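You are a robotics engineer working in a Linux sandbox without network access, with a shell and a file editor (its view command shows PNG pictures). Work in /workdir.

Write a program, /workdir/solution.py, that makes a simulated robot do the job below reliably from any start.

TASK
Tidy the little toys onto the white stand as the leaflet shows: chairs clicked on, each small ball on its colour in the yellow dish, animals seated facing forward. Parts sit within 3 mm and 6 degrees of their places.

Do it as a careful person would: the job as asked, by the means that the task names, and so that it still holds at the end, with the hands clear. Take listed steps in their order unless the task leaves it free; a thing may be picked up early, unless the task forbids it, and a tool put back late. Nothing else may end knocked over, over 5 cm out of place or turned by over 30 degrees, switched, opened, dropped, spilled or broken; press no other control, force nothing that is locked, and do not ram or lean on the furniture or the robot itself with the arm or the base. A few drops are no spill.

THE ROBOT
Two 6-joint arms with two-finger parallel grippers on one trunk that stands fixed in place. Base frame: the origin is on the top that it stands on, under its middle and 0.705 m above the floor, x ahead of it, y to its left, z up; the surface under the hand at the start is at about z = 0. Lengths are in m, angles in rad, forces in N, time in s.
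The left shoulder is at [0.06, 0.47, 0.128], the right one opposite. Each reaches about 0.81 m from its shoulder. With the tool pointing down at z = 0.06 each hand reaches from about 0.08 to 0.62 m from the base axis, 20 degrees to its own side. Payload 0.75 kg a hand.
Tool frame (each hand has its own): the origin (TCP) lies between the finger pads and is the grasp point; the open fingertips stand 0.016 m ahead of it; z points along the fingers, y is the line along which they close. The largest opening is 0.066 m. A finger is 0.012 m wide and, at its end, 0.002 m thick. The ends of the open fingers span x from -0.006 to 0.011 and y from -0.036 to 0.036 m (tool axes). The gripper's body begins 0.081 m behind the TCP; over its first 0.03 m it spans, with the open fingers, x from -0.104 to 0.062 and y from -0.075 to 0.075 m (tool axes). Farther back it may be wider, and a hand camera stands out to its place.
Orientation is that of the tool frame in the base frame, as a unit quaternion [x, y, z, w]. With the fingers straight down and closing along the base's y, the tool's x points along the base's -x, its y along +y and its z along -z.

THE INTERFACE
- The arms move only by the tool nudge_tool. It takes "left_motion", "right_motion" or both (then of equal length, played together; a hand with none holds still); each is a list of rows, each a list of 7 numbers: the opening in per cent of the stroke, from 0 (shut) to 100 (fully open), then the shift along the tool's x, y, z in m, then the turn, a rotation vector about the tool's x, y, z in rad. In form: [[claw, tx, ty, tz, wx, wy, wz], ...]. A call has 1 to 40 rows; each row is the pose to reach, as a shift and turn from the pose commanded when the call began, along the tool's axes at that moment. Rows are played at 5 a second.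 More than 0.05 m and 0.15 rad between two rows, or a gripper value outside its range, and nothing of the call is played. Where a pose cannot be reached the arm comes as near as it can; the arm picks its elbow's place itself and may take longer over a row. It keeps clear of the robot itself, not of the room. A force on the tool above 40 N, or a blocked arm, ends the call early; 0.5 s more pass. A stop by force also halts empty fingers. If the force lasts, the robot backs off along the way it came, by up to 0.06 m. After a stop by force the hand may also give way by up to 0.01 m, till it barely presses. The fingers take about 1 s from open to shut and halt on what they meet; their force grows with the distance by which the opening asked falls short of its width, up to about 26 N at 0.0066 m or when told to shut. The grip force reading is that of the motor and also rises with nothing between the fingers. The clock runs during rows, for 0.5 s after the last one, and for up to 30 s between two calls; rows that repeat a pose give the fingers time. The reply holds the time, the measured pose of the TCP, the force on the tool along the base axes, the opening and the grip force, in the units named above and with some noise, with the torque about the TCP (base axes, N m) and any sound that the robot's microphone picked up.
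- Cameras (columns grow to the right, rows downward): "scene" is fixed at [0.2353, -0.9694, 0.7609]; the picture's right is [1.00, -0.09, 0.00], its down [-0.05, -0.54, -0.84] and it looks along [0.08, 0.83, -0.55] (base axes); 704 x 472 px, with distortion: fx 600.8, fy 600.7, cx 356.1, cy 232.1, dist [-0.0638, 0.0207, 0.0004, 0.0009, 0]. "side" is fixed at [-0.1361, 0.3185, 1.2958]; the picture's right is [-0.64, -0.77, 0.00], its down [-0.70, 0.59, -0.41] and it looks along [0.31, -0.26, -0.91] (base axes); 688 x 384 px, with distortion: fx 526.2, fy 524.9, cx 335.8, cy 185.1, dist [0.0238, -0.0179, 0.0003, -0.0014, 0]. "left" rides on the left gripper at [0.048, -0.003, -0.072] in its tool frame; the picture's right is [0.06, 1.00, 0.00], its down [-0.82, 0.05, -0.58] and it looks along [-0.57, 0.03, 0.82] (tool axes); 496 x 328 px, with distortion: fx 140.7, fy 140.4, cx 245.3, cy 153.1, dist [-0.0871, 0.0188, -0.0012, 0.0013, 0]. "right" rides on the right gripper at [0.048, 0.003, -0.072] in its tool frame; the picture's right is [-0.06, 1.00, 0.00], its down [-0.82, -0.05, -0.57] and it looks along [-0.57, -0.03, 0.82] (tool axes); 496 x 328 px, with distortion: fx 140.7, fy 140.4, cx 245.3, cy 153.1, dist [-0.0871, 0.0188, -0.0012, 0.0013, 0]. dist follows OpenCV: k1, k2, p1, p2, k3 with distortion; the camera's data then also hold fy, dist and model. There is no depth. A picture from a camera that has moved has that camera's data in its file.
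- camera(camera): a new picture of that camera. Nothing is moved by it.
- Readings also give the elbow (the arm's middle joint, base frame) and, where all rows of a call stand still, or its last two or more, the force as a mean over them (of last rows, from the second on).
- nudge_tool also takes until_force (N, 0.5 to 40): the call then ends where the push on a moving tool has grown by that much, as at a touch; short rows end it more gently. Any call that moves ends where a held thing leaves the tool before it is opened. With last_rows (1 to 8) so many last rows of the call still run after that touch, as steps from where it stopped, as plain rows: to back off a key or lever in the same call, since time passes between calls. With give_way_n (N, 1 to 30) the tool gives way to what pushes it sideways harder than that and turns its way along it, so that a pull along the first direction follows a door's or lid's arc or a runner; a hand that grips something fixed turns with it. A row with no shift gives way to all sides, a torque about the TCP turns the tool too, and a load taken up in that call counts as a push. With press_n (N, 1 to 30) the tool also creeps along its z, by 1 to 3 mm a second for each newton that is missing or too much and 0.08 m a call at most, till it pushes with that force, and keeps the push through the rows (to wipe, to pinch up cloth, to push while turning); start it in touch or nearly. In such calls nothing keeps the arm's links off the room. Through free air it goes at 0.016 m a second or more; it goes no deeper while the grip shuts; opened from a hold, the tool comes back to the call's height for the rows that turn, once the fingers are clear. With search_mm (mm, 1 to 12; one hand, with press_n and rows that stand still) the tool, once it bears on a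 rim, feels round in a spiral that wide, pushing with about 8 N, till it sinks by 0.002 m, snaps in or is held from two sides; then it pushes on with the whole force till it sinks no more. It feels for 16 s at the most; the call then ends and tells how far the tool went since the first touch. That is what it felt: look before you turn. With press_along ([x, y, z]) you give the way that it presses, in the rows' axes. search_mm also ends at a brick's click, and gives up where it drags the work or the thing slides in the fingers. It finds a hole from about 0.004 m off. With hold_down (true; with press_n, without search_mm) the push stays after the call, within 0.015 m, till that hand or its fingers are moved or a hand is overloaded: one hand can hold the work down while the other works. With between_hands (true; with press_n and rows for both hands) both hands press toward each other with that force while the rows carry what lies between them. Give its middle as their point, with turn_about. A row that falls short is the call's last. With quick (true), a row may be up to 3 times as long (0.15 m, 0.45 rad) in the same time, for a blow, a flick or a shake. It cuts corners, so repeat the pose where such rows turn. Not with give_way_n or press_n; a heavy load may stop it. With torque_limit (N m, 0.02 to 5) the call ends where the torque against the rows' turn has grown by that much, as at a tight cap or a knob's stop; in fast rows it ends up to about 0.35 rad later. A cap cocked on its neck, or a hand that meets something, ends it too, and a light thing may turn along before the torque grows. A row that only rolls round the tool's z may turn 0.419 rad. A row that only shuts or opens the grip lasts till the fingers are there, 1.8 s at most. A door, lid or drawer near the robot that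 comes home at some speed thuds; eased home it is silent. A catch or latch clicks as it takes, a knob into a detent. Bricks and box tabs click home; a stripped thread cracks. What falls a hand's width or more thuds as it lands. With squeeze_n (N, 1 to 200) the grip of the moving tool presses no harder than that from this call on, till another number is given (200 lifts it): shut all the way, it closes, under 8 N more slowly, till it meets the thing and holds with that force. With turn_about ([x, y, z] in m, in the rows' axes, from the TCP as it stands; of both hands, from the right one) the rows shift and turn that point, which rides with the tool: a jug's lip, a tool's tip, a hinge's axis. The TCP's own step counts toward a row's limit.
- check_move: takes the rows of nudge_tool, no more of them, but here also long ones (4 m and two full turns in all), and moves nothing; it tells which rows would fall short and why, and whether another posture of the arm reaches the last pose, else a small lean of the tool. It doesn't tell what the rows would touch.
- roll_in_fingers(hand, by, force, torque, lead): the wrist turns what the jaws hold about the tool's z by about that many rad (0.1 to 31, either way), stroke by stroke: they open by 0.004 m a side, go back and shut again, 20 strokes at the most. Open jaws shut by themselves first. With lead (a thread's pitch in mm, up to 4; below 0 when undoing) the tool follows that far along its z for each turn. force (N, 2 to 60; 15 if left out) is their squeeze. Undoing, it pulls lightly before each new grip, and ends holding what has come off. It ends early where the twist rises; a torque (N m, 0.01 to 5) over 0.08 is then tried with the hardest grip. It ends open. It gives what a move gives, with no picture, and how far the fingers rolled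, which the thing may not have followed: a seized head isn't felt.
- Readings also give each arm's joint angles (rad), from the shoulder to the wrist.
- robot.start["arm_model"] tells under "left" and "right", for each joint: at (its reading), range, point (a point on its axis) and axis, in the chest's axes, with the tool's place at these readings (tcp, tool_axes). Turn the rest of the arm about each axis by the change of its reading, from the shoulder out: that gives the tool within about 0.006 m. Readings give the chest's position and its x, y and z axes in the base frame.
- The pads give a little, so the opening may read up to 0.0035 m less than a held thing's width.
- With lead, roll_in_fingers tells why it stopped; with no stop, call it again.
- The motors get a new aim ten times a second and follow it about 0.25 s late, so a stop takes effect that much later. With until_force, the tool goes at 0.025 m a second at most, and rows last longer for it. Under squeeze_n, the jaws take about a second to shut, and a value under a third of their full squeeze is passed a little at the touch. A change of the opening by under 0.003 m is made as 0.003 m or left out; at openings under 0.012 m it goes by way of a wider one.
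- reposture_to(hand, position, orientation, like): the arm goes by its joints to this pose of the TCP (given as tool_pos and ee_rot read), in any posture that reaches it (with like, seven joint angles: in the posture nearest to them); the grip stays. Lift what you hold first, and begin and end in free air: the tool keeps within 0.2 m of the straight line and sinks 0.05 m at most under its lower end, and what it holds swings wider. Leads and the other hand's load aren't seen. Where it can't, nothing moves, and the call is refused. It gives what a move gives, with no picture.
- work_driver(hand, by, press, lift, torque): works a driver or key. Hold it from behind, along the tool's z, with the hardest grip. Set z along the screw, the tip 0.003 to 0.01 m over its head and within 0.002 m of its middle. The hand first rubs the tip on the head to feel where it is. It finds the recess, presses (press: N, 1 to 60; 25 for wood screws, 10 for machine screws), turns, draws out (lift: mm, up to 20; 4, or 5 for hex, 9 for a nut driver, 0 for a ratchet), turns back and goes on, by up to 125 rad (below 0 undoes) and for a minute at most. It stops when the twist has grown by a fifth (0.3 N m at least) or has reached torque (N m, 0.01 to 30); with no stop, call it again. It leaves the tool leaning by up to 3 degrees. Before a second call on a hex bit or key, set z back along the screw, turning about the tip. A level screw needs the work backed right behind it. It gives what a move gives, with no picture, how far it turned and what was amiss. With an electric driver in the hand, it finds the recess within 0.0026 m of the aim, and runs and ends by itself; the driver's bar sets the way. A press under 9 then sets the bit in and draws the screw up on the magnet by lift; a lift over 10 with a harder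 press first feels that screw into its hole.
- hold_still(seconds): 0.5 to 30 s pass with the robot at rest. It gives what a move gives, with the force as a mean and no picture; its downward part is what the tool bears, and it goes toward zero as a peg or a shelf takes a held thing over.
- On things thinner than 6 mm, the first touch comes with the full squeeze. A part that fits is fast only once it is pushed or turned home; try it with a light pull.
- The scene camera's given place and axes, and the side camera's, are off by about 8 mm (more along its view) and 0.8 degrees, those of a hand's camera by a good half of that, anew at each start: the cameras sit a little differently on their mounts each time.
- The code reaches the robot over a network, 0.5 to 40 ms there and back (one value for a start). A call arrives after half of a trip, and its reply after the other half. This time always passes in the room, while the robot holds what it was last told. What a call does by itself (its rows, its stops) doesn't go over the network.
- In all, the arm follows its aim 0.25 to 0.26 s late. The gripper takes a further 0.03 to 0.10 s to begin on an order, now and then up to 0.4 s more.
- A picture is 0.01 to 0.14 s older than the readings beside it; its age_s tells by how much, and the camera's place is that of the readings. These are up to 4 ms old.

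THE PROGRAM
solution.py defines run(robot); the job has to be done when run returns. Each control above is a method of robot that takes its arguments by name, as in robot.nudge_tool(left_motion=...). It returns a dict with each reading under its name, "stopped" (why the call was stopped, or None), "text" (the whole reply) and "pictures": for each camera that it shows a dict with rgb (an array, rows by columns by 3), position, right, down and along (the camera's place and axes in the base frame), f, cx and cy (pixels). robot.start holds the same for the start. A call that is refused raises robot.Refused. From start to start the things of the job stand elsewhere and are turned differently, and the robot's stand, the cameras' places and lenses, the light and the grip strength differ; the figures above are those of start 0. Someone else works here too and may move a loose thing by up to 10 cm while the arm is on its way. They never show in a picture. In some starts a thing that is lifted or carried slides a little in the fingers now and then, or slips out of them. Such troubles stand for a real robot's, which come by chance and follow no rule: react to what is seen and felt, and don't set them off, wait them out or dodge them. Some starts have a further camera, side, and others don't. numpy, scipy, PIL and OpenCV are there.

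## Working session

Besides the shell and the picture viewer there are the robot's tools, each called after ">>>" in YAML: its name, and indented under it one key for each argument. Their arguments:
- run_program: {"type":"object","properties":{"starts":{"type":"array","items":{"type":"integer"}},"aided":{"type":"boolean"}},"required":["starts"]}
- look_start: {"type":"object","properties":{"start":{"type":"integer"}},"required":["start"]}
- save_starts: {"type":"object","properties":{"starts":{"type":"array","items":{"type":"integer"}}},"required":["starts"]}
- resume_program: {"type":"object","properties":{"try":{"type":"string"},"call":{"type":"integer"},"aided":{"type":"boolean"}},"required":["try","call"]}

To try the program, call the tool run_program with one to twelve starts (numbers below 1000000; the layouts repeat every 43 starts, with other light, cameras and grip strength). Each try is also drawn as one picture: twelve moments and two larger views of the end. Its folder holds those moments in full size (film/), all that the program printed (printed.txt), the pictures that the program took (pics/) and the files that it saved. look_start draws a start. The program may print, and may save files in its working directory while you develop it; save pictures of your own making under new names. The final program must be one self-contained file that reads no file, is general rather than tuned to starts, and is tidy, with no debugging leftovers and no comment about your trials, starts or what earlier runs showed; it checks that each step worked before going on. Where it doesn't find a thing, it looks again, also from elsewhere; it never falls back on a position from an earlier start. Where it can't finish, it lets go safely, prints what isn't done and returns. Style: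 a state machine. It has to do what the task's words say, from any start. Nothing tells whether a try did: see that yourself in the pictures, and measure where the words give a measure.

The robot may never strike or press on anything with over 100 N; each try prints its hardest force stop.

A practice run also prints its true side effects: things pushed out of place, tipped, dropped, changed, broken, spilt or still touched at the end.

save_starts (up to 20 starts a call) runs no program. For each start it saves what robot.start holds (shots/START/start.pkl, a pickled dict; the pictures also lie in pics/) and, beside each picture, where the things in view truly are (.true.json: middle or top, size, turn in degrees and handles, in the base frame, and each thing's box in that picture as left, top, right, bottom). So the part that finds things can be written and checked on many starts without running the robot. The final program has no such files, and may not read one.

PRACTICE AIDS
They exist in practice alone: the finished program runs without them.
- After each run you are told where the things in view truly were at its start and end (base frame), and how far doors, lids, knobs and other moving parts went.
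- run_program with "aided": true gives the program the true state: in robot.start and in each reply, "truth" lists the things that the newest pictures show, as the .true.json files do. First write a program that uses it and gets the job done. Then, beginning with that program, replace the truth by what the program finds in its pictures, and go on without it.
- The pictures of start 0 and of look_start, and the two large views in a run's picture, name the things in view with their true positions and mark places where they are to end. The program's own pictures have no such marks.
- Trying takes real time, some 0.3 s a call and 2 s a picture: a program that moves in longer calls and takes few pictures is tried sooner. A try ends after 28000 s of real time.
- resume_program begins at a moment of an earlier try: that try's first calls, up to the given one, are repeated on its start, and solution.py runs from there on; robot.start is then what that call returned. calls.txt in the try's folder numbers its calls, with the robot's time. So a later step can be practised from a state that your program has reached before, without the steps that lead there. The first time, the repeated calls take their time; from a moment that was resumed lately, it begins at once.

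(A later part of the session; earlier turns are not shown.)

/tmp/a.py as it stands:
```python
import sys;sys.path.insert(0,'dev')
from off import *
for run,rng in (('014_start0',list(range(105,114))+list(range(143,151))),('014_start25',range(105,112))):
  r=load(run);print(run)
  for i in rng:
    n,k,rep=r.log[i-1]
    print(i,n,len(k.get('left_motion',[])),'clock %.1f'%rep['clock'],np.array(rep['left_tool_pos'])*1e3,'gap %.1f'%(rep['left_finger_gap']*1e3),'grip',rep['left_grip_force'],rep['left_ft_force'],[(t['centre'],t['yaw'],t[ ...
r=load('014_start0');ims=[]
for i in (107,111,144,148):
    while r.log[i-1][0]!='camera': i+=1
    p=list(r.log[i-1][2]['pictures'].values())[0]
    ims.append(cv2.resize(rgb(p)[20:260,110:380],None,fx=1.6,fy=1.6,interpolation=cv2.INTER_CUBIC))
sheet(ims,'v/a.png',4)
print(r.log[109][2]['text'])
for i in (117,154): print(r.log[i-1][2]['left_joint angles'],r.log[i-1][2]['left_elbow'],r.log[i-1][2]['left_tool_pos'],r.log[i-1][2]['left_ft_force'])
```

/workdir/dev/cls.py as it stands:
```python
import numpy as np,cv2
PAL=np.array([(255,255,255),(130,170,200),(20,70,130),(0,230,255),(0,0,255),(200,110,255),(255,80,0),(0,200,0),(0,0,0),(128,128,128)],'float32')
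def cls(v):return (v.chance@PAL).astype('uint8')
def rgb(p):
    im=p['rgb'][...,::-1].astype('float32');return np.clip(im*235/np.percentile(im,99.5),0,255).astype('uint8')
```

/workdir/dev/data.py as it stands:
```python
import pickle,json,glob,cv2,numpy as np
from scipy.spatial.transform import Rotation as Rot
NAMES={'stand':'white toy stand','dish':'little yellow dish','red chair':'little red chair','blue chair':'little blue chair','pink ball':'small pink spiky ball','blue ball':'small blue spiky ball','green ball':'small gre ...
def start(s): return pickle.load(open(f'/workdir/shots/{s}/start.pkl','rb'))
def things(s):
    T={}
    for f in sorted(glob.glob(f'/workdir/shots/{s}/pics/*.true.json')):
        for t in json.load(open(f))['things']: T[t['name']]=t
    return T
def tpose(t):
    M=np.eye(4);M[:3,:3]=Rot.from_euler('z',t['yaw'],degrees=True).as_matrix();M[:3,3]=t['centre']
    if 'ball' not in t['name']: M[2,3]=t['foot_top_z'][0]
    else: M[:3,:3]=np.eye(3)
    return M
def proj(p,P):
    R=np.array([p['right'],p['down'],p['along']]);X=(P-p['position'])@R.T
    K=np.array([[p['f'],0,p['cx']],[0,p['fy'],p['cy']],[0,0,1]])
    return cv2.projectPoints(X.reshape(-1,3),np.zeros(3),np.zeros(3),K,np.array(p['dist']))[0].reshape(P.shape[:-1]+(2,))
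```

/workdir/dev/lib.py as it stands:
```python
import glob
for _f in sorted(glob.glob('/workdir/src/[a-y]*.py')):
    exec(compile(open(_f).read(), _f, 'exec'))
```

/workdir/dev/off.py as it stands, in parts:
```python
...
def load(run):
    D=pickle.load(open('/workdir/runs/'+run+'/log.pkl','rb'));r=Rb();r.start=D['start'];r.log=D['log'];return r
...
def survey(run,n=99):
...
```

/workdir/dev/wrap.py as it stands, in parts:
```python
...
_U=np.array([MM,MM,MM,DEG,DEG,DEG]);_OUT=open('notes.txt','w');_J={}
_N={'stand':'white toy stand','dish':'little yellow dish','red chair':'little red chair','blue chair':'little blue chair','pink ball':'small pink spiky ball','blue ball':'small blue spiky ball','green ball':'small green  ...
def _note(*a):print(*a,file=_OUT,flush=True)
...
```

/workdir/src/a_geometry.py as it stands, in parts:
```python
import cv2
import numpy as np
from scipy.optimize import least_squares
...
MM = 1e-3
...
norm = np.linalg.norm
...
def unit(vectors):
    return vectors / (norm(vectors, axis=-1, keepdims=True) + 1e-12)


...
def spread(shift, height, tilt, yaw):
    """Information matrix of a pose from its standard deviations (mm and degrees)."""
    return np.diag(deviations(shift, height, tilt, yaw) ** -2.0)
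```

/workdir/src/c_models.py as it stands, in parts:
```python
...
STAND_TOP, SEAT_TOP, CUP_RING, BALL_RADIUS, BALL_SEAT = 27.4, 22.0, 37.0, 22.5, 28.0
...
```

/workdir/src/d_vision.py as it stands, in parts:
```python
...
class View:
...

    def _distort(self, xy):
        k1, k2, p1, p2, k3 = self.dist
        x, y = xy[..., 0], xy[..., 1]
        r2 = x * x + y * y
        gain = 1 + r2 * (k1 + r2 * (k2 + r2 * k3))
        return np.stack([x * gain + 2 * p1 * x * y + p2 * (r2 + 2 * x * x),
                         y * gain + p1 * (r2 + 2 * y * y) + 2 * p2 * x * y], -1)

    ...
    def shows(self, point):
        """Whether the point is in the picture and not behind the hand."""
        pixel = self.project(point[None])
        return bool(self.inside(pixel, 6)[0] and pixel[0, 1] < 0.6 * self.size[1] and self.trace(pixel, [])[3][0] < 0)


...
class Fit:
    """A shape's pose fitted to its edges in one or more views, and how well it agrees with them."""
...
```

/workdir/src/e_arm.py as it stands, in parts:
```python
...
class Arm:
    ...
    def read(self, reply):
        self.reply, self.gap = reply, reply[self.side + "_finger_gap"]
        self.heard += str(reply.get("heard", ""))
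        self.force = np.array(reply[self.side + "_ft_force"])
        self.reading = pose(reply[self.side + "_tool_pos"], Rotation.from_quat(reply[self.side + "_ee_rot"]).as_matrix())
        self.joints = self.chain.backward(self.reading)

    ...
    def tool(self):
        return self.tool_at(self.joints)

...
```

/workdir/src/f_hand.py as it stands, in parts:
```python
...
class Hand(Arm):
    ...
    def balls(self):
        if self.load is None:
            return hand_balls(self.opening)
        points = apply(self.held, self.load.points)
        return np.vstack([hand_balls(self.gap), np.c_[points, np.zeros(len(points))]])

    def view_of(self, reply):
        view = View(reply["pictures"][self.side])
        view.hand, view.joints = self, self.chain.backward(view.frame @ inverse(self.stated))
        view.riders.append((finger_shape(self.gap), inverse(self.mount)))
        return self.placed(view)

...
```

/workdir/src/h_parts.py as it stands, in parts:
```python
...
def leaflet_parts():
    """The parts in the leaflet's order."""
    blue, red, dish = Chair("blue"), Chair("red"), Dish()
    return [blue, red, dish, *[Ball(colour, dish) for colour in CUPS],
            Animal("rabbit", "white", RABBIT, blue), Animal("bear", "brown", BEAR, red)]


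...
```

View /workdir/v/a.png

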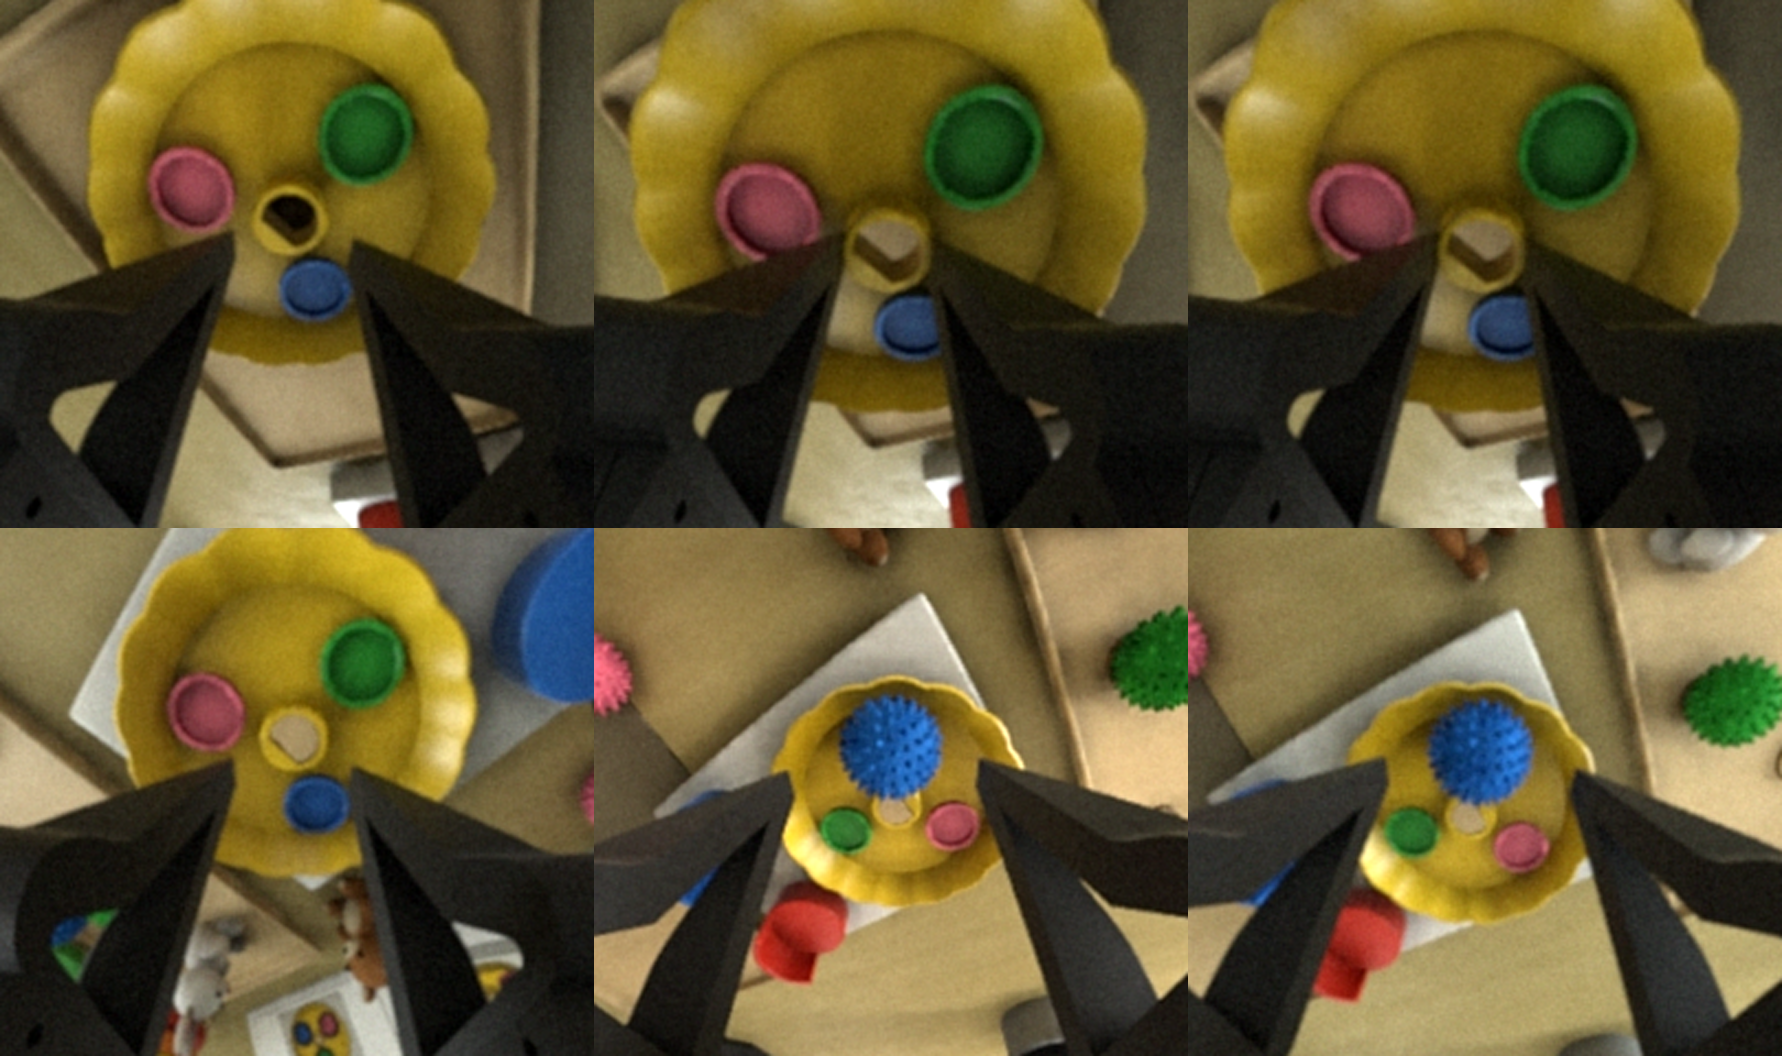

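```bash
cd /workdir && sed -i "s/^    n,k,rep=r.log\[i-1\]/    n,k,rep=r.log[i-1]\n    if n=='camera': continue/" /tmp/a.py && python /tmp/a.py
```

```text
014_start0
105 nudge_tool 6 clock 242.3 [254.7 350.   53. ] gap 37.1 grip 0.0 [1.3, -1.1, -3.3] [([0.257, 0.343, 0.017], -68.0, 0)] None
107 nudge_tool 7 clock 244.6 [255.2 349.6  29.7] gap 37.1 grip 0.1 [2.3, -0.6, -1.0] [([0.257, 0.343, 0.017], -68.0, 0)] None
109 nudge_tool 7 clock 247.1 [255.2 349.6  29.8] gap 25.9 grip 25.9 [1.3, -1.6, -0.4] [([0.255, 0.343, 0.017], -68.0, 0)] None
110 nudge_tool 8 clock 249.3 [255.1 350.4  71.3] gap 0.0 grip 20.9 [0.0, -0.8, -0.3] [([0.255, 0.344, 0.017], -72.0, 0)] stopped in row 7 (left hand): the held thing left the tool; the commanded pose is now the measured one
111 reposture_to 0 clock 250.0 [255.1 350.5  71.3] gap 0.0 grip 20.3 [0.0, -0.3, 2.4] [([0.255, 0.344, 0.017], -72.0, 0)] None
113 nudge_tool 7 clock 252.7 [254.7 350.7  70.9] gap 37.1 grip 0.1 [0.4, 1.3, 1.8] [([0.255, 0.344, 0.017], -72.0, 0)] None
144 nudge_tool 7 clock 320.0 [254.1 341.5  29.8] gap 37.1 grip 0.0 [2.1, -1.5, -2.3] [([0.255, 0.344, 0.017], -72.0, 0)] None
146 nudge_tool 7 clock 322.2 [254.4 341.7  30. ] gap 25.9 grip 26.1 [-0.6, -0.6, -0.5] [([0.254, 0.344, 0.017], -72.0, 0)] None
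147 nudge_tool 8 clock 324.1 [253.9 342.   68.1] gap 0.0 grip 20.7 [0.1, -0.8, -0.6] [([0.253, 0.344, 0.017], -70.0, 0)] stopped in row 5 (left hand): the held thing left the tool; the commanded pose is now the measured one
148 reposture_to 0 clock 324.8 [253.8 342.   68.1] gap 0.0 grip 19.8 [1.2, 0.1, 2.5] [([0.253, 0.344, 0.017], -70.0, 0)] None
150 nudge_tool 7 clock 327.2 [253.4 342.3  67.7] gap 37.1 grip 0.1 [-0.5, 0.0, 3.0] [([0.253, 0.344, 0.017], -70.0, 0)] None
014_start25
106 nudge_tool 4 clock 269.6 [301.8 368.3  31.1] gap 37.0 grip 0.0 [1.0, -0.3, 0.2] [([0.302, 0.371, 0.017], -63.0, 0)] None
107 nudge_tool 4 clock 270.9 [301.3 368.6  27.5] gap 37.0 grip 0.0 [3.2, -2.4, -2.8] [([0.302, 0.371, 0.017], -63.0, 0)] None
108 nudge_tool 7 clock 272.9 [301.2 368.8  27.6] gap 25.8 grip 33.2 [3.1, -2.3, 0.0] [([0.303, 0.371, 0.017], -63.0, 0)] None
109 nudge_tool 8 clock 275.0 [301.6 370.4  69.9] gap 25.8 grip 32.7 [0.2, 0.0, 0.6] [([0.303, 0.372, 0.059], -63.0, 0)] None
111 nudge_tool 23 clock 280.7 [356.3  10.7  80.9] gap 25.8 grip 32.8 [-0.7, 0.8, -1.7] [([0.348, 0.011, 0.071], 6.0, 1)] None
clock: 249.3
left_tool_pos: [0.2551, 0.3504, 0.0713]
left_ee_rot: [0.73, -0.683, -0.008, 0.017]
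left_ft_force: [0.0, -0.8, -0.3]
left_moment: [0.01, -0.05, -0.03]
left_finger_gap: 0.0
left_grip_force: 20.9
left_joint angles: [0.524, -0.258, 0.0, 2.402, 0.037, 1.021, 2.143]
left_elbow: [0.044, 0.4788, 0.4331]
right_tool_pos: [0.2322, -0.4155, 0.2487]
right_ee_rot: [0.035, 0.999, 0.036, 0.013]
right_ft_force: [-0.2, -0.6, 0.0]
right_moment: [-0.03, 0.02, 0.01]
right_finger_gap: 0.0661
right_grip_force: 0.1
right_joint angles: [0.237, -0.621, 0.0, 2.054, 0.063, 1.663, 0.316]
right_elbow: [-0.062, -0.5, 0.407]
left joints allow a turn about the tool's z of: [5.061, -0.873]
chest position: [-0.0001, -0.0001, 0.1279]
chest axes: [[1.0, 0.0, 0.0], [0.0, 1.0, 0.0], [0.0, 0.0, 1.0]]
stopped in row 7 (left hand): the held thing left the tool; the commanded pose is now the measured one
[1.625, -0.878, 0.0, 2.386, -0.298, 1.803, 0.895] [0.071, 0.6619, 0.366] [0.1131, 0.3947, 0.196] [-3.0, 3.1, -2.6]
[1.805, -0.894, 0.0, 2.396, -0.328, 1.815, -0.459] [0.1047, 0.6609, 0.362] [0.1052, 0.39, 0.1967] [-10.7, 4.4, -3.2]
```

View /workdir/v/a.png

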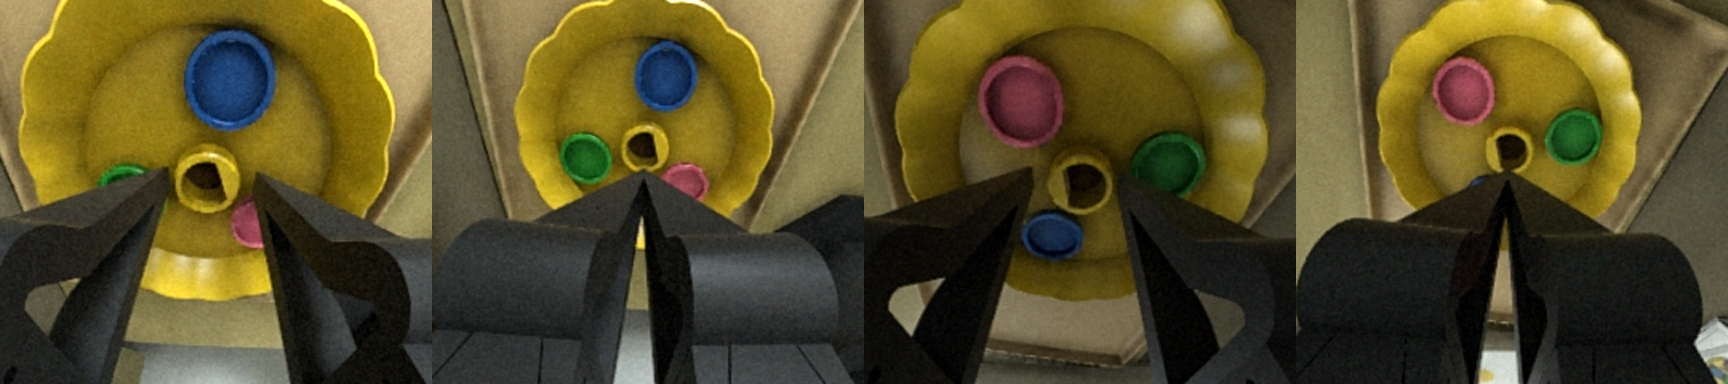

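```bash
cd /workdir && cat > /tmp/b.py <<'E'
import sys;sys.path.insert(0,'dev')
from off import *
for run in ('013_start0',):
  r=load(run);print(run)
  for i,(n,k,rep) in enumerate(r.log):
    if n=='camera': continue
    if abs(rep['left_finger_gap']-.026)<.003 or abs(rep['left_finger_gap']-.037)<.002:
      print(i+1,n,len(k.get('left_motion',[])),'clock %.1f'%rep['clock'],np.array(rep['left_tool_pos'])*1e3,'gap %.1f'%(rep['left_finger_gap']*1e3),'grip',rep['left_grip_force'],rep['left_ft_force'],[(t['centre'],t['yaw'],t['tilt']) for t in rep.get('truth',[]) if 'yellow dish' in t['name']],rep['stopped'])
E
python /tmp/b.py | head -12
```

```text
013_start0
125 nudge_tool 34 clock 279.2 [258.5 339.7  74.6] gap 36.7 grip 0.2 [-0.6, -0.6, -1.0] [([0.257, 0.343, 0.017], -68.0, 0)] None
127 nudge_tool 6 clock 281.1 [256.1 341.4  51.5] gap 36.7 grip 0.0 [2.8, -0.8, -2.0] [([0.257, 0.343, 0.017], -68.0, 0)] None
128 nudge_tool 7 clock 283.0 [257.7 339.7  29.1] gap 36.7 grip 0.0 [6.3, -4.6, -1.6] [([0.257, 0.343, 0.017], -68.0, 0)] None
129 nudge_tool 7 clock 285.1 [257.7 339.8  29.2] gap 25.9 grip 25.6 [1.4, -1.5, 0.8] [([0.256, 0.343, 0.017], -68.0, 0)] None
130 nudge_tool 8 clock 287.2 [256.  340.4  71.9] gap 25.9 grip 25.6 [-2.4, 0.7, 0.6] [([0.255, 0.344, 0.06], -68.0, 1)] None
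132 nudge_tool 19 clock 291.9 [266.8  31.   70.9] gap 25.5 grip 25.9 [0.1, 1.6, -1.2] [([0.264, 0.032, 0.058], -77.0, 1)] None
133 nudge_tool 4 clock 293.2 [267.4  31.6  71.7] gap 25.5 grip 25.8 [-2.1, 3.9, -4.3] [([0.265, 0.032, 0.06], -77.0, 1)] None
134 nudge_tool 4 clock 294.5 [267.1  31.3  77.3] gap 25.5 grip 26.1 [-2.0, 3.1, -2.5] [([0.265, 0.032, 0.065], -77.0, 1)] None
136 nudge_tool 4 clock 296.0 [266.4  28.   71.8] gap 25.5 grip 26.2 [-2.7, 6.7, -2.7] [([0.265, 0.029, 0.059], -79.0, 0)] None
137 nudge_tool 4 clock 297.3 [266.5  29.7  71.1] gap 25.5 grip 25.9 [-2.9, 4.7, -3.3] [([0.265, 0.03, 0.059], -79.0, 0)] None
139 nudge_tool 4 clock 299.0 [266.5  28.5  69.5] gap 25.5 grip 25.9 [2.0, -3.1, -0.5] [([0.265, 0.029, 0.057], -79.0, 0)] None
```

```bash
cd /workdir && cat > solution.py <<'E'
import numpy as np
def run(robot):
    s=robot.start
    r=robot.hold_still(seconds=0.5)
    p0,q0=r['left_tool_pos'],r['left_ee_rot']
    def go(claw,zs): return robot.nudge_tool(left_motion=[[claw,0,0,z,0,0,0] for z in zs])
    z0=p0[2]
    for k in range(14):
        d=0.003*(k%2)
        for _ in range(3):
            e=r['left_tool_pos'][2]-(z0-d)
            if abs(e)<0.0006: break
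            r=go(56,[e]*3)
        za=r['left_tool_pos'][2]
        r=go(0,[0]*7);g=r['left_finger_gap']
        r=go(0,list(-np.linspace(0.01,0.045,5))+[-0.045]*3)
        t=[(x['centre'],x['yaw'],x['tilt']) for x in r['truth'] if 'yellow dish' in x['name']]
        print(k,'z %.1f gap %.1f -> %.1f at z %.1f'%(za*1e3,g*1e3,r['left_finger_gap']*1e3,r['left_tool_pos'][2]*1e3),t,bool(r['stopped']))
        if r['stopped']:
            r=go(56,[0]*5)
            r=robot.reposture_to(hand='left',position=[p0[0],p0[1],z0+0.012],orientation=q0)
        else:
            r=go(0,list(np.linspace(0.01,0.045,5))+[0.045]*2)
            r=go(56,[0]*5)
E
```

```text
(no output)
```

>>> resume_program:
  try: "014_start0"
  call: 108
  aided: true

```text
start 0: the program ran to its end; ended at 417 s after 94 calls; force stops 6, the hardest at 50 N; side effects: corner dish is still touched; picture: runs/015_start0/film.png
truly, at the start (base frame, m): white toy stand middle [0.303, 0.039, 0.022], turned -79.0 degrees; little yellow dish middle [0.257, 0.343, 0.017], turned -68.0 degrees; small pink spiky ball middle [0.256, -0.121, 0.029], turned 145.0 degrees; small blue spiky ball middle [0.219, -0.224, 0.029], turned -90.0 degrees; small green spiky ball middle [0.35, -0.142, 0.03], turned -90.0 degrees; little brown bear middle [0.405, -0.203, 0.042], turned -75.0 degrees; little white rabbit middle [0.42, -0.131, 0.052], turned 66.0 degrees; little red chair middle [0.294, 0.211, 0.028], turned -81.0 degrees; little blue chair middle [0.206, 0.216, 0.028], turned -113.0 degrees; tray of little toys middle [0.35, -0.172, 0.007], turned -90.0 degrees; green stacking ring middle [0.365, -0.315, 0.009], turned -90.0 degrees; yellow stacking ring middle [0.5, -0.325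, 0.061], turned -90.0 degrees; orange stacking ring middle [0.5, -0.325, 0.043], turned -90.0 degrees; blue stacking ring middle [0.285, -0.37, 0.009], turned -90.0 degrees; red stacking ring middle [0.5, -0.325, 0.025], turned -90.0 degrees; ring stacker middle [0.5, -0.325, 0.072], turned -90.0 degrees
truly, at the end (base frame, m): white toy stand middle [0.303, 0.039, 0.022], turned -79.0 degrees; little yellow dish middle [0.285, 0.341, 0.017], turned -105.0 degrees; small pink spiky ball middle [0.256, -0.121, 0.029], turned 145.0 degrees; small blue spiky ball middle [0.219, -0.224, 0.029], turned -90.0 degrees; small green spiky ball middle [0.35, -0.142, 0.03], turned -90.0 degrees; little brown bear middle [0.405, -0.203, 0.042], turned -75.0 degrees; little white rabbit middle [0.42, -0.131, 0.052], turned 66.0 degrees; little red chair middle [0.36, 0.092, 0.05], turned -80.0 degrees; little blue chair middle [0.376, 0.01, 0.05], turned -80.0 degrees; tray of little chairs middle [0.272, 0.288, 0.007], turned -94.0 degrees; teal fish ball middle [0.478, 0.384, 0.052], turned -90.0 degrees; clear scalloped dish middle [0.531, 0.408, 0.015], turned -90.0 degrees; blue stacking ring middle [0.285, -0.37, 0.009], turned -90.0 degrees; blue cylinder block middle [0.308, -0.493, 0.019], turned -73.0 degrees; red cube block middle [0.33, -0.44, 0.016], turned -90.0 degrees; pink and blue spiky ball middle [0.536, 0.469, 0.059], turned 13.0 degrees
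truly, parts that move: shape sorter lid turns from 0 (shut) to 115 (open) degrees: -0 at the start, -0 to -0 on the way, -0 at the end; left birch drawer slides from 0 (shut) to 304 (open) mm: 0 at the start, 0 to 0 on the way, 0 at the end; top grey drawer slides from 0 (shut) to 296 (open) mm: 0 at the start, 0 to 0 on the way, 0 at the end
0 z 29.7 gap 25.9 -> 0.0 at z 70.2 [([0.253, 0.346, 0.017], -72.0, 0)] True
1 z 26.4 gap 25.5 -> 0.0 at z 60.2 [([0.249, 0.35, 0.017], -73.0, 0)] True
2 z 37.5 gap 0.0 -> 0.0 at z 76.5 [([0.271, 0.346, 0.017], -74.0, 0)] False
3 z 34.7 gap 10.1 -> 0.0 at z 65.3 [([0.283, 0.347, 0.017], -92.0, 0)] False
4 z 39.5 gap 0.0 -> 0.0 at z 76.6 [([0.286, 0.335, 0.017], -92.0, 0)] False
5 z 40.2 gap 0.0 -> 0.0 at z 62.4 [([0.29, 0.331, 0.017], -87.0, 0)] False
6 z 30.8 gap 0.0 -> 0.0 at z 55.7 [([0.29, 0.334, 0.017], -87.0, 0)] False
7 z 27.9 gap 0.0 -> 0.0 at z 52.3 [([0.291, 0.334, 0.017], -89.0, 0)] False
8 z 28.1 gap 0.0 -> 0.0 at z 55.7 [([0.288, 0.335, 0.017], -89.0, 0)] False
9 z 28.0 gap 0.0 -> 0.0 at z 52.3 [([0.281, 0.336, 0.017], -97.0, 0)] False
10 z 27.9 gap 0.0 -> 0.0 at z 58.0 [([0.277, 0.344, 0.017], -96.0, 0)] False
11 z 27.9 gap 0.0 -> 0.0 at z 54.5 [([0.298, 0.344, 0.017], -105.0, 0)] False
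12 z 28.0 gap 0.0 -> 0.0 at z 60.2 [([0.289, 0.342, 0.017], -106.0, 0)] False
13 z 27.8 gap 0.0 -> 0.0 at z 56.8 [([0.296, 0.343, 0.017], -104.0, 0)] False
```

```bash
cd /workdir && cat > solution.py <<'E'
import numpy as np
def run(robot):
    def go(claw,zs): return robot.nudge_tool(left_motion=[[claw,0,0,z,0,0,0] for z in zs])
    r=go(0,[0]*7)
    for k in range(12):
        r=go(0,[-0.002,-0.004])
        c=robot.camera(camera='left')
        t=[(x['centre'],x['yaw'],x['tilt']) for x in c['truth'] if 'yellow dish' in x['name']]
        print(k,'gap %.1f z %.1f'%(r['left_finger_gap']*1e3,r['left_tool_pos'][2]*1e3),r['left_ft_force'],t,bool(r['stopped']))
        if r['stopped']: break
E
```

```text
(no output)
```

>>> resume_program:
  try: "014_start0"
  call: 108
  aided: true

```text
start 0: the program ran to its end; ended at 258 s after 25 calls; force stops 0; side effects: corner dish is still touched; picture: runs/016_start0/film.png
truly, at the start (base frame, m): white toy stand middle [0.303, 0.039, 0.022], turned -79.0 degrees; little yellow dish middle [0.257, 0.343, 0.017], turned -68.0 degrees; small pink spiky ball middle [0.256, -0.121, 0.029], turned 145.0 degrees; small blue spiky ball middle [0.219, -0.224, 0.029], turned -90.0 degrees; small green spiky ball middle [0.35, -0.142, 0.03], turned -90.0 degrees; little brown bear middle [0.405, -0.203, 0.042], turned -75.0 degrees; little white rabbit middle [0.42, -0.131, 0.052], turned 66.0 degrees; little red chair middle [0.294, 0.211, 0.028], turned -81.0 degrees; little blue chair middle [0.206, 0.216, 0.028], turned -113.0 degrees; tray of little toys middle [0.35, -0.172, 0.007], turned -90.0 degrees; green stacking ring middle [0.365, -0.315, 0.009], turned -90.0 degrees; yellow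 stacking ring middle [0.5, -0.325, 0.061], turned -90.0 degrees; orange stacking ring middle [0.5, -0.325, 0.043], turned -90.0 degrees; blue stacking ring middle [0.285, -0.37, 0.009], turned -90.0 degrees; red stacking ring middle [0.5, -0.325, 0.025], turned -90.0 degrees; ring stacker middle [0.5, -0.325, 0.072], turned -90.0 degrees
truly, at the end (base frame, m): white toy stand middle [0.303, 0.039, 0.022], turned -79.0 degrees; little yellow dish middle [0.255, 0.345, 0.06], turned -68.0 degrees; small pink spiky ball middle [0.256, -0.121, 0.029], turned 145.0 degrees; small blue spiky ball middle [0.219, -0.224, 0.029], turned -90.0 degrees; small green spiky ball middle [0.35, -0.142, 0.03], turned -90.0 degrees; little brown bear middle [0.405, -0.203, 0.042], turned -75.0 degrees; little white rabbit middle [0.42, -0.131, 0.052], turned 66.0 degrees; little red chair middle [0.36, 0.092, 0.05], turned -80.0 degrees; little blue chair middle [0.376, 0.01, 0.05], turned -80.0 degrees; tray of little chairs middle [0.255, 0.293, 0.007], turned -93.0 degrees; teal fish ball middle [0.478, 0.384, 0.052], turned -90.0 degrees; blue stacking ring middle [0.285, -0.37, 0.009], turned -90.0 degrees; blue cylinder block middle [0.308, -0.493, 0.019], turned -73.0 degrees; red cube block middle [0.33, -0.44, 0.016], turned -90.0 degrees; yellow triangle block middle [0.335, -0.543, 0.019], turned -56.0 degrees; top grey drawer middle [0.074, 0.286, -0.138], slid to 0.0 (shut 0.0, open 0.296)
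truly, parts that move: top grey drawer slides from 0 (shut) to 296 (open) mm: 0 at the start, 0 to 0 on the way, 0 at the end
0 gap 25.9 z 30.3 [1.8, -1.8, -3.1] [([0.253, 0.344, 0.018], -68.0, 1)] False
1 gap 25.9 z 33.4 [-0.5, -1.1, -7.4] [([0.253, 0.345, 0.021], -68.0, 1)] False
2 gap 25.9 z 36.7 [-0.1, -0.1, -7.9] [([0.252, 0.345, 0.024], -68.0, 1)] False
3 gap 25.9 z 41.1 [0.9, -1.7, -7.7] [([0.252, 0.346, 0.028], -68.0, 1)] False
4 gap 25.9 z 45.1 [0.4, -0.1, -7.3] [([0.253, 0.345, 0.032], -68.0, 1)] False
5 gap 25.9 z 48.9 [0.5, -0.2, -8.6] [([0.254, 0.345, 0.036], -68.0, 1)] False
6 gap 25.9 z 53.5 [-0.4, -0.6, -7.8] [([0.253, 0.345, 0.041], -68.0, 1)] False
7 gap 25.9 z 57.4 [-0.6, -1.2, -7.8] [([0.254, 0.345, 0.045], -68.0, 1)] False
8 gap 25.9 z 62.0 [0.1, 0.1, -7.4] [([0.254, 0.345, 0.049], -68.0, 1)] False
9 gap 25.9 z 65.0 [0.6, -0.2, -7.6] [([0.254, 0.345, 0.052], -68.0, 1)] False
10 gap 25.9 z 68.6 [0.6, -0.8, -7.8] [([0.254, 0.345, 0.056], -68.0, 1)] False
11 gap 25.9 z 72.5 [0.2, -1.5, -7.0] [([0.255, 0.345, 0.06], -68.0, 1)] False
```

```bash
cd /workdir && cat > solution.py <<'E'
import numpy as np
def run(robot):
    def go(claw,zs,tag):
        r=robot.nudge_tool(left_motion=[[claw,0,0,z,0,0,0] for z in zs])
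        t=[(x['centre'],x['yaw'],x['tilt']) for x in r['truth'] if 'yellow dish' in x['name']]
        print(tag,'gap %.1f z %.1f'%(r['left_finger_gap']*1e3,r['left_tool_pos'][2]*1e3),t,bool(r['stopped']))
        return r['stopped']
    go(0,[0]*7,'shut')
    if go(0,list(-np.linspace(0.002,0.014,7)),'slow'): return
    for k in range(3):
        if go(0,[-.012,-.024,-.036,-.036],'up'): return
        if go(0,[.012,.024,.036,.036],'down'): return
    if go(0,[-.03,-.06,-.06],'fast up'): return
    if go(0,[.03,.06,.06],'fast down'): return
    go(0,list(np.linspace(0.002,0.016,7)),'set')
    for k in range(2):
        if go(0,[-.012,-.024,-.036,-.045,-.045],'lift'): return
        if go(0,[.012,.024,.036,.045,.045],'set'): return
E
```

```text
(no output)
```

>>> resume_program:
  try: "014_start0"
  call: 108
  aided: true

```text
start 0: the program ran to its end; ended at 267 s after 15 calls; force stops 0; side effects: corner dish is still touched; picture: runs/017_start0/film.png
truly, at the start (base frame, m): white toy stand middle [0.303, 0.039, 0.022], turned -79.0 degrees; little yellow dish middle [0.257, 0.343, 0.017], turned -68.0 degrees; small pink spiky ball middle [0.256, -0.121, 0.029], turned 145.0 degrees; small blue spiky ball middle [0.219, -0.224, 0.029], turned -90.0 degrees; small green spiky ball middle [0.35, -0.142, 0.03], turned -90.0 degrees; little brown bear middle [0.405, -0.203, 0.042], turned -75.0 degrees; little white rabbit middle [0.42, -0.131, 0.052], turned 66.0 degrees; little red chair middle [0.294, 0.211, 0.028], turned -81.0 degrees; little blue chair middle [0.206, 0.216, 0.028], turned -113.0 degrees; tray of little toys middle [0.35, -0.172, 0.007], turned -90.0 degrees; green stacking ring middle [0.365, -0.315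, 0.009], turned -90.0 degrees; yellow stacking ring middle [0.5, -0.325, 0.061], turned -90.0 degrees; orange stacking ring middle [0.5, -0.325, 0.043], turned -90.0 degrees; blue stacking ring middle [0.285, -0.37, 0.009], turned -90.0 degrees; red stacking ring middle [0.5, -0.325, 0.025], turned -90.0 degrees; ring stacker middle [0.5, -0.325, 0.072], turned -90.0 degrees
truly, at the end (base frame, m): white toy stand middle [0.303, 0.039, 0.022], turned -79.0 degrees; little yellow dish middle [0.259, 0.342, 0.02], turned -69.0 degrees; small pink spiky ball middle [0.256, -0.121, 0.029], turned 145.0 degrees; small blue spiky ball middle [0.219, -0.224, 0.029], turned -90.0 degrees; small green spiky ball middle [0.35, -0.142, 0.03], turned -90.0 degrees; little brown bear middle [0.405, -0.203, 0.042], turned -75.0 degrees; little white rabbit middle [0.42, -0.131, 0.052], turned 66.0 degrees; little red chair middle [0.36, 0.092, 0.05], turned -80.0 degrees; little blue chair middle [0.376, 0.01, 0.05], turned -80.0 degrees; tray of little chairs middle [0.255, 0.293, 0.007], turned -93.0 degrees; teal fish ball middle [0.478, 0.384, 0.052], turned -90.0 degrees; blue stacking ring middle [0.285, -0.37, 0.009], turned -90.0 degrees; blue cylinder block middle [0.308, -0.493, 0.019], turned -73.0 degrees; red cube block middle [0.33, -0.44, 0.016], turned -90.0 degrees; top grey drawer middle [0.074, 0.286, -0.138], slid to 0.0 (shut 0.0, open 0.296); yellow triangle block middle [0.335, -0.543, 0.019], turned -56.0 degrees
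truly, parts that move: top grey drawer slides from 0 (shut) to 296 (open) mm: 0 at the start, 0 to 0 on the way, 0 at the end
shut gap 25.9 z 29.5 [([0.255, 0.343, 0.017], -68.0, 0)] False
slow gap 25.9 z 39.6 [([0.253, 0.345, 0.027], -68.0, 1)] False
up gap 25.9 z 74.6 [([0.254, 0.345, 0.062], -68.0, 1)] False
down gap 25.9 z 49.4 [([0.258, 0.343, 0.037], -68.0, 1)] False
up gap 25.9 z 75.3 [([0.254, 0.346, 0.062], -68.0, 1)] False
down gap 25.9 z 49.3 [([0.259, 0.343, 0.037], -68.0, 1)] False
up gap 25.9 z 74.5 [([0.255, 0.345, 0.062], -68.0, 1)] False
down gap 25.9 z 50.1 [([0.258, 0.342, 0.038], -68.0, 1)] False
fast up gap 25.9 z 99.1 [([0.257, 0.344, 0.086], -68.0, 1)] False
fast down gap 25.9 z 50.9 [([0.26, 0.343, 0.038], -68.0, 1)] False
set gap 25.9 z 32.9 [([0.259, 0.343, 0.02], -68.0, 1)] False
lift gap 25.9 z 68.2 [([0.254, 0.345, 0.055], -68.0, 1)] False
set gap 25.9 z 32.9 [([0.259, 0.342, 0.02], -68.0, 1)] False
lift gap 25.9 z 67.7 [([0.254, 0.346, 0.055], -68.0, 1)] False
set gap 25.9 z 32.1 [([0.259, 0.342, 0.02], -69.0, 1)] False
```

```bash
cd /workdir && python - <<'E'
import re
s=open('src/a_geometry.py').read()
s=s.replace("import cv2\n","import copy\n\nimport cv2\n",1)
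open('src/a_geometry.py','w').write(s)
s=open('src/d_vision.py').read()
s=s.replace('''    def _distort(self, xy):''','''    def reduced(self, scale):
        """The same view with fewer pixels."""
        view = copy.copy(self)
        view.ycc, view.chance = [cv2.resize(cv2.GaussianBlur(layers, (0, 0), 0.5 * np.sqrt(scale ** -2 - 1)), None,
                                            fx=scale, fy=scale) for layers in (self.ycc, self.chance)]
        view.size = np.array(view.ycc.shape[1::-1])
        view.focal, view.centre = self.focal * scale, (self.centre + 0.5) * scale - 0.5
        return view

    def _distort(self, xy):''')
open('src/d_vision.py','w').write(s)
E
cat > /tmp/a.py <<'E'
import sys;sys.path.insert(0,'dev')
from off import *
import collections
out=[]
for run in ('014_start25','014_start0'):
    r,H,cal,stand,V,T=survey(run,16)
    parts={p.name:p for p in leaflet_parts()}
    for i,(n,k,rep) in enumerate(r.log):
        if n!='camera':
            for s in H:H[s].gap=rep[s+'_finger_gap']
            continue
        T.update({t['name']:t for t in rep['truth']})
        if i>600: break
        h=H[k['camera']];v=None
        for name in ('blue ball','pink ball','green ball'):
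            F=data.tpose(T[data.NAMES[name]]);p=parts[name]
            if v is None: v=h.view_of(rep)
            if not v.shows(F[:3,3]) and norm(F[:3,3]-v.tool[:3,3])>.03: continue
            d=norm(F[:3,3]-v.frame[:3,3])
            if d>.3: continue
            others=[(q.shape,data.tpose(T[data.NAMES[q.name]])) for q in [stand,*parts.values()] if q is not p and data.NAMES[q.name] in T]
            row=[d*1e3,list(parts).index(name),h.gap*1e3]
            for px in (99,16,12,9):
                sc=px/(BALL_RADIUS*MM/d*v.focal[0])
                w=v.reduced(sc) if sc<.95 else v
                f=Fit([w],p.shape,F,spread(10,10,1,1)+p.steady,others,(4,2.5,2,2))
                e=f.frame[:3,3]-F[:3,3];los=unit(F[:3,3]-v.frame[:3,3])
                row+=[BALL_RADIUS*d/(d+e@los),norm(e-(e@los)*los)*1e3,f.support]
            out.append(row)
o=np.array(out);pickle.dump(o,open('/tmp/balls.pkl','wb'))
np.set_printoptions(precision=2)
for lo,hi in ((0,100),(100,125),(125,160),(160,220),(220,300)):
  for c in (3,4,5):
    m=(o[:,0]>lo)&(o[:,0]<=hi)&(o[:,1]==c)
    if m.any(): print(lo,hi,c,m.sum(),np.median(o[m,3:],0),'sdR',o[m,3::3].std(0),'minsup',o[m,5::3].min(0))
E
time python /tmp/a.py
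```

```text
0 100 3 34 [22.06  3.55  0.39 22.47  5.04  0.72 22.35  5.01  0.81 22.22  4.95  0.85] sdR [0.68 0.66 0.65 0.6 ] minsup [0.27 0.57 0.63 0.7 ]
0 100 4 12 [22.5   2.88  0.42 22.94  4.97  0.7  22.78  4.73  0.74 22.65  4.53  0.79] sdR [0.58 0.29 0.3  0.31] minsup [0.27 0.61 0.69 0.7 ]
0 100 5 11 [21.93  3.24  0.43 22.53  5.36  0.69 22.39  5.52  0.73 22.17  6.1   0.79] sdR [0.66 0.54 0.51 0.4 ] minsup [0.29 0.5  0.66 0.68]
100 125 3 10 [22.71  4.63  0.61 22.64  4.81  0.81 22.5   4.67  0.88 22.34  4.62  0.91] sdR [0.48 0.47 0.42 0.41] minsup [0.36 0.71 0.81 0.88]
100 125 4 10 [22.91  4.16  0.46 23.38  5.31  0.74 23.22  5.27  0.82 22.97  5.45  0.87] sdR [0.53 0.3  0.31 0.31] minsup [0.38 0.64 0.74 0.75]
100 125 5 4 [22.87  3.71  0.52 23.2   4.62  0.77 23.    4.62  0.84 22.79  4.77  0.89] sdR [0.25 0.45 0.41 0.32] minsup [0.32 0.7  0.81 0.86]
125 160 3 35 [23.08  5.02  0.66 23.09  5.06  0.8  23.03  5.1   0.87 22.96  5.14  0.9 ] sdR [0.51 0.39 0.41 0.39] minsup [0.39 0.66 0.81 0.81]
125 160 4 17 [23.35  4.51  0.67 23.28  4.85  0.79 23.12  4.55  0.84 22.95  4.46  0.81] sdR [0.59 0.59 0.5  0.33] minsup [0.51 0.55 0.68 0.7 ]
125 160 5 11 [22.97  4.75  0.63 22.84  4.79  0.76 22.73  4.88  0.88 22.66  4.81  0.89] sdR [0.46 0.45 0.4  0.33] minsup [0.5  0.51 0.73 0.78]
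160 220 3 18 [22.89  5.47  0.78 22.86  5.27  0.8  22.75  5.19  0.8  22.61  5.02  0.81] sdR [0.34 0.32 0.35 0.24] minsup [0.44 0.44 0.53 0.56]
160 220 4 9 [22.75  5.23  0.66 22.7   5.26  0.69 22.77  5.09  0.81 22.71  5.03  0.81] sdR [0.51 0.39 0.37 0.39] minsup [0.43 0.43 0.45 0.53]
160 220 5 65 [22.21  3.38  0.61 22.21  3.38  0.63 22.23  3.63  0.74 22.15  3.65  0.83] sdR [0.47 0.47 0.45 0.33] minsup [0.41 0.42 0.49 0.59]
220 300 3 20 [22.49  4.87  0.8  22.49  4.87  0.8  22.49  4.87  0.8  22.44  4.92  0.87] sdR [0.42 0.42 0.4  0.33] minsup [0.68 0.68 0.68 0.77]
220 300 4 85 [23.1   6.22  0.67 23.1   6.22  0.67 23.08  6.2   0.69 22.85  6.51  0.8 ] sdR [0.34 0.34 0.38 0.34] minsup [0.41 0.41 0.48 0.52]
220 300 5 46 [22.35  4.28  0.89 22.35  4.28  0.89 22.35  4.28  0.89 22.3   4.26  0.92] sdR [0.46 0.46 0.43 0.36] minsup [0.54 0.54 0.54 0.64]
real	0m52.257s
user	0m51.250s
sys	0m2.090s
```

```bash
cd /workdir && sed -i "s/    parts={p.name:p for p in leaflet_parts()}/    parts={p.name:p for p in leaflet_parts()};C=cal.stand@inverse(data.tpose(T[data.NAMES['stand']]))/; s/F=data.tpose(T\[data.NAMES\[name\]\])/F=pose((C@data.tpose(T[data.NAMES[name]]))[:3,3])/; s/others=\[(q.shape,data.tpose/others=[(q.shape,C@data.tpose/; s/(99,16,12,9)/(99,13,10,8)/" /tmp/a.py && python /tmp/a.py
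```

```text
0 100 3 34 [22.37  0.84  0.48 22.35  0.81  0.79 22.18  0.84  0.85 22.1   0.79  0.85] sdR [0.57 0.49 0.43 0.4 ] minsup [0.39 0.69 0.73 0.78]
0 100 4 14 [22.93  0.44  0.49 22.75  0.33  0.74 22.58  0.28  0.8  22.41  0.4   0.82] sdR [0.43 0.32 0.31 0.37] minsup [0.42 0.66 0.74 0.77]
0 100 5 12 [22.51  0.98  0.47 22.73  1.03  0.73 22.37  1.27  0.79 22.37  1.28  0.82] sdR [0.45 0.39 0.36 0.34] minsup [0.41 0.62 0.67 0.74]
100 125 3 10 [23.14  0.53  0.65 22.94  0.53  0.89 22.84  0.58  0.91 22.73  0.55  0.91] sdR [0.17 0.22 0.22 0.22] minsup [0.39 0.78 0.88 0.9 ]
100 125 4 8 [23.53  0.47  0.6  23.21  0.64  0.84 23.01  0.68  0.89 22.87  0.66  0.88] sdR [0.46 0.29 0.23 0.2 ] minsup [0.38 0.71 0.77 0.78]
100 125 5 4 [23.07  0.78  0.58 22.68  1.09  0.84 22.56  1.28  0.87 22.47  1.26  0.9 ] sdR [0.18 0.24 0.14 0.15] minsup [0.49 0.81 0.85 0.87]
125 160 3 34 [23.1   0.76  0.68 22.94  0.67  0.88 22.86  0.67  0.91 22.78  0.64  0.91] sdR [0.36 0.28 0.26 0.24] minsup [0.54 0.76 0.83 0.8 ]
125 160 4 17 [23.4   0.52  0.66 23.17  0.57  0.85 23.01  0.58  0.83 22.83  0.71  0.84] sdR [0.48 0.48 0.4  0.37] minsup [0.45 0.68 0.75 0.75]
125 160 5 10 [22.91  0.64  0.63 22.61  0.67  0.84 22.51  0.82  0.9  22.44  0.85  0.9 ] sdR [0.36 0.37 0.3  0.19] minsup [0.48 0.69 0.75 0.8 ]
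160 220 3 18 [22.85  0.87  0.8  22.78  0.84  0.84 22.65  0.78  0.82 22.58  0.67  0.79] sdR [0.39 0.32 0.24 0.23] minsup [0.52 0.6  0.61 0.68]
160 220 4 12 [23.05  0.84  0.66 23.    1.1   0.73 22.9   0.77  0.74 22.83  1.01  0.75] sdR [0.53 0.48 0.38 0.32] minsup [0.31 0.37 0.53 0.55]
160 220 5 60 [22.61  0.79  0.63 22.59  0.77  0.69 22.49  0.87  0.79 22.31  1.1   0.86] sdR [0.32 0.31 0.22 0.25] minsup [0.4  0.5  0.57 0.6 ]
220 300 3 21 [22.58  1.08  0.8  22.58  1.08  0.8  22.53  1.08  0.84 22.45  1.17  0.89] sdR [0.3  0.3  0.26 0.21] minsup [0.69 0.69 0.73 0.83]
220 300 4 82 [23.03  1.31  0.68 23.03  1.31  0.69 22.93  1.43  0.75 22.71  1.52  0.83] sdR [0.3  0.3  0.27 0.26] minsup [0.43 0.47 0.47 0.54]
220 300 5 51 [22.29  0.81  0.88 22.29  0.81  0.88 22.27  0.84  0.92 22.23  0.85  0.92] sdR [0.31 0.29 0.32 0.27] minsup [0.43 0.43 0.47 0.52]
```

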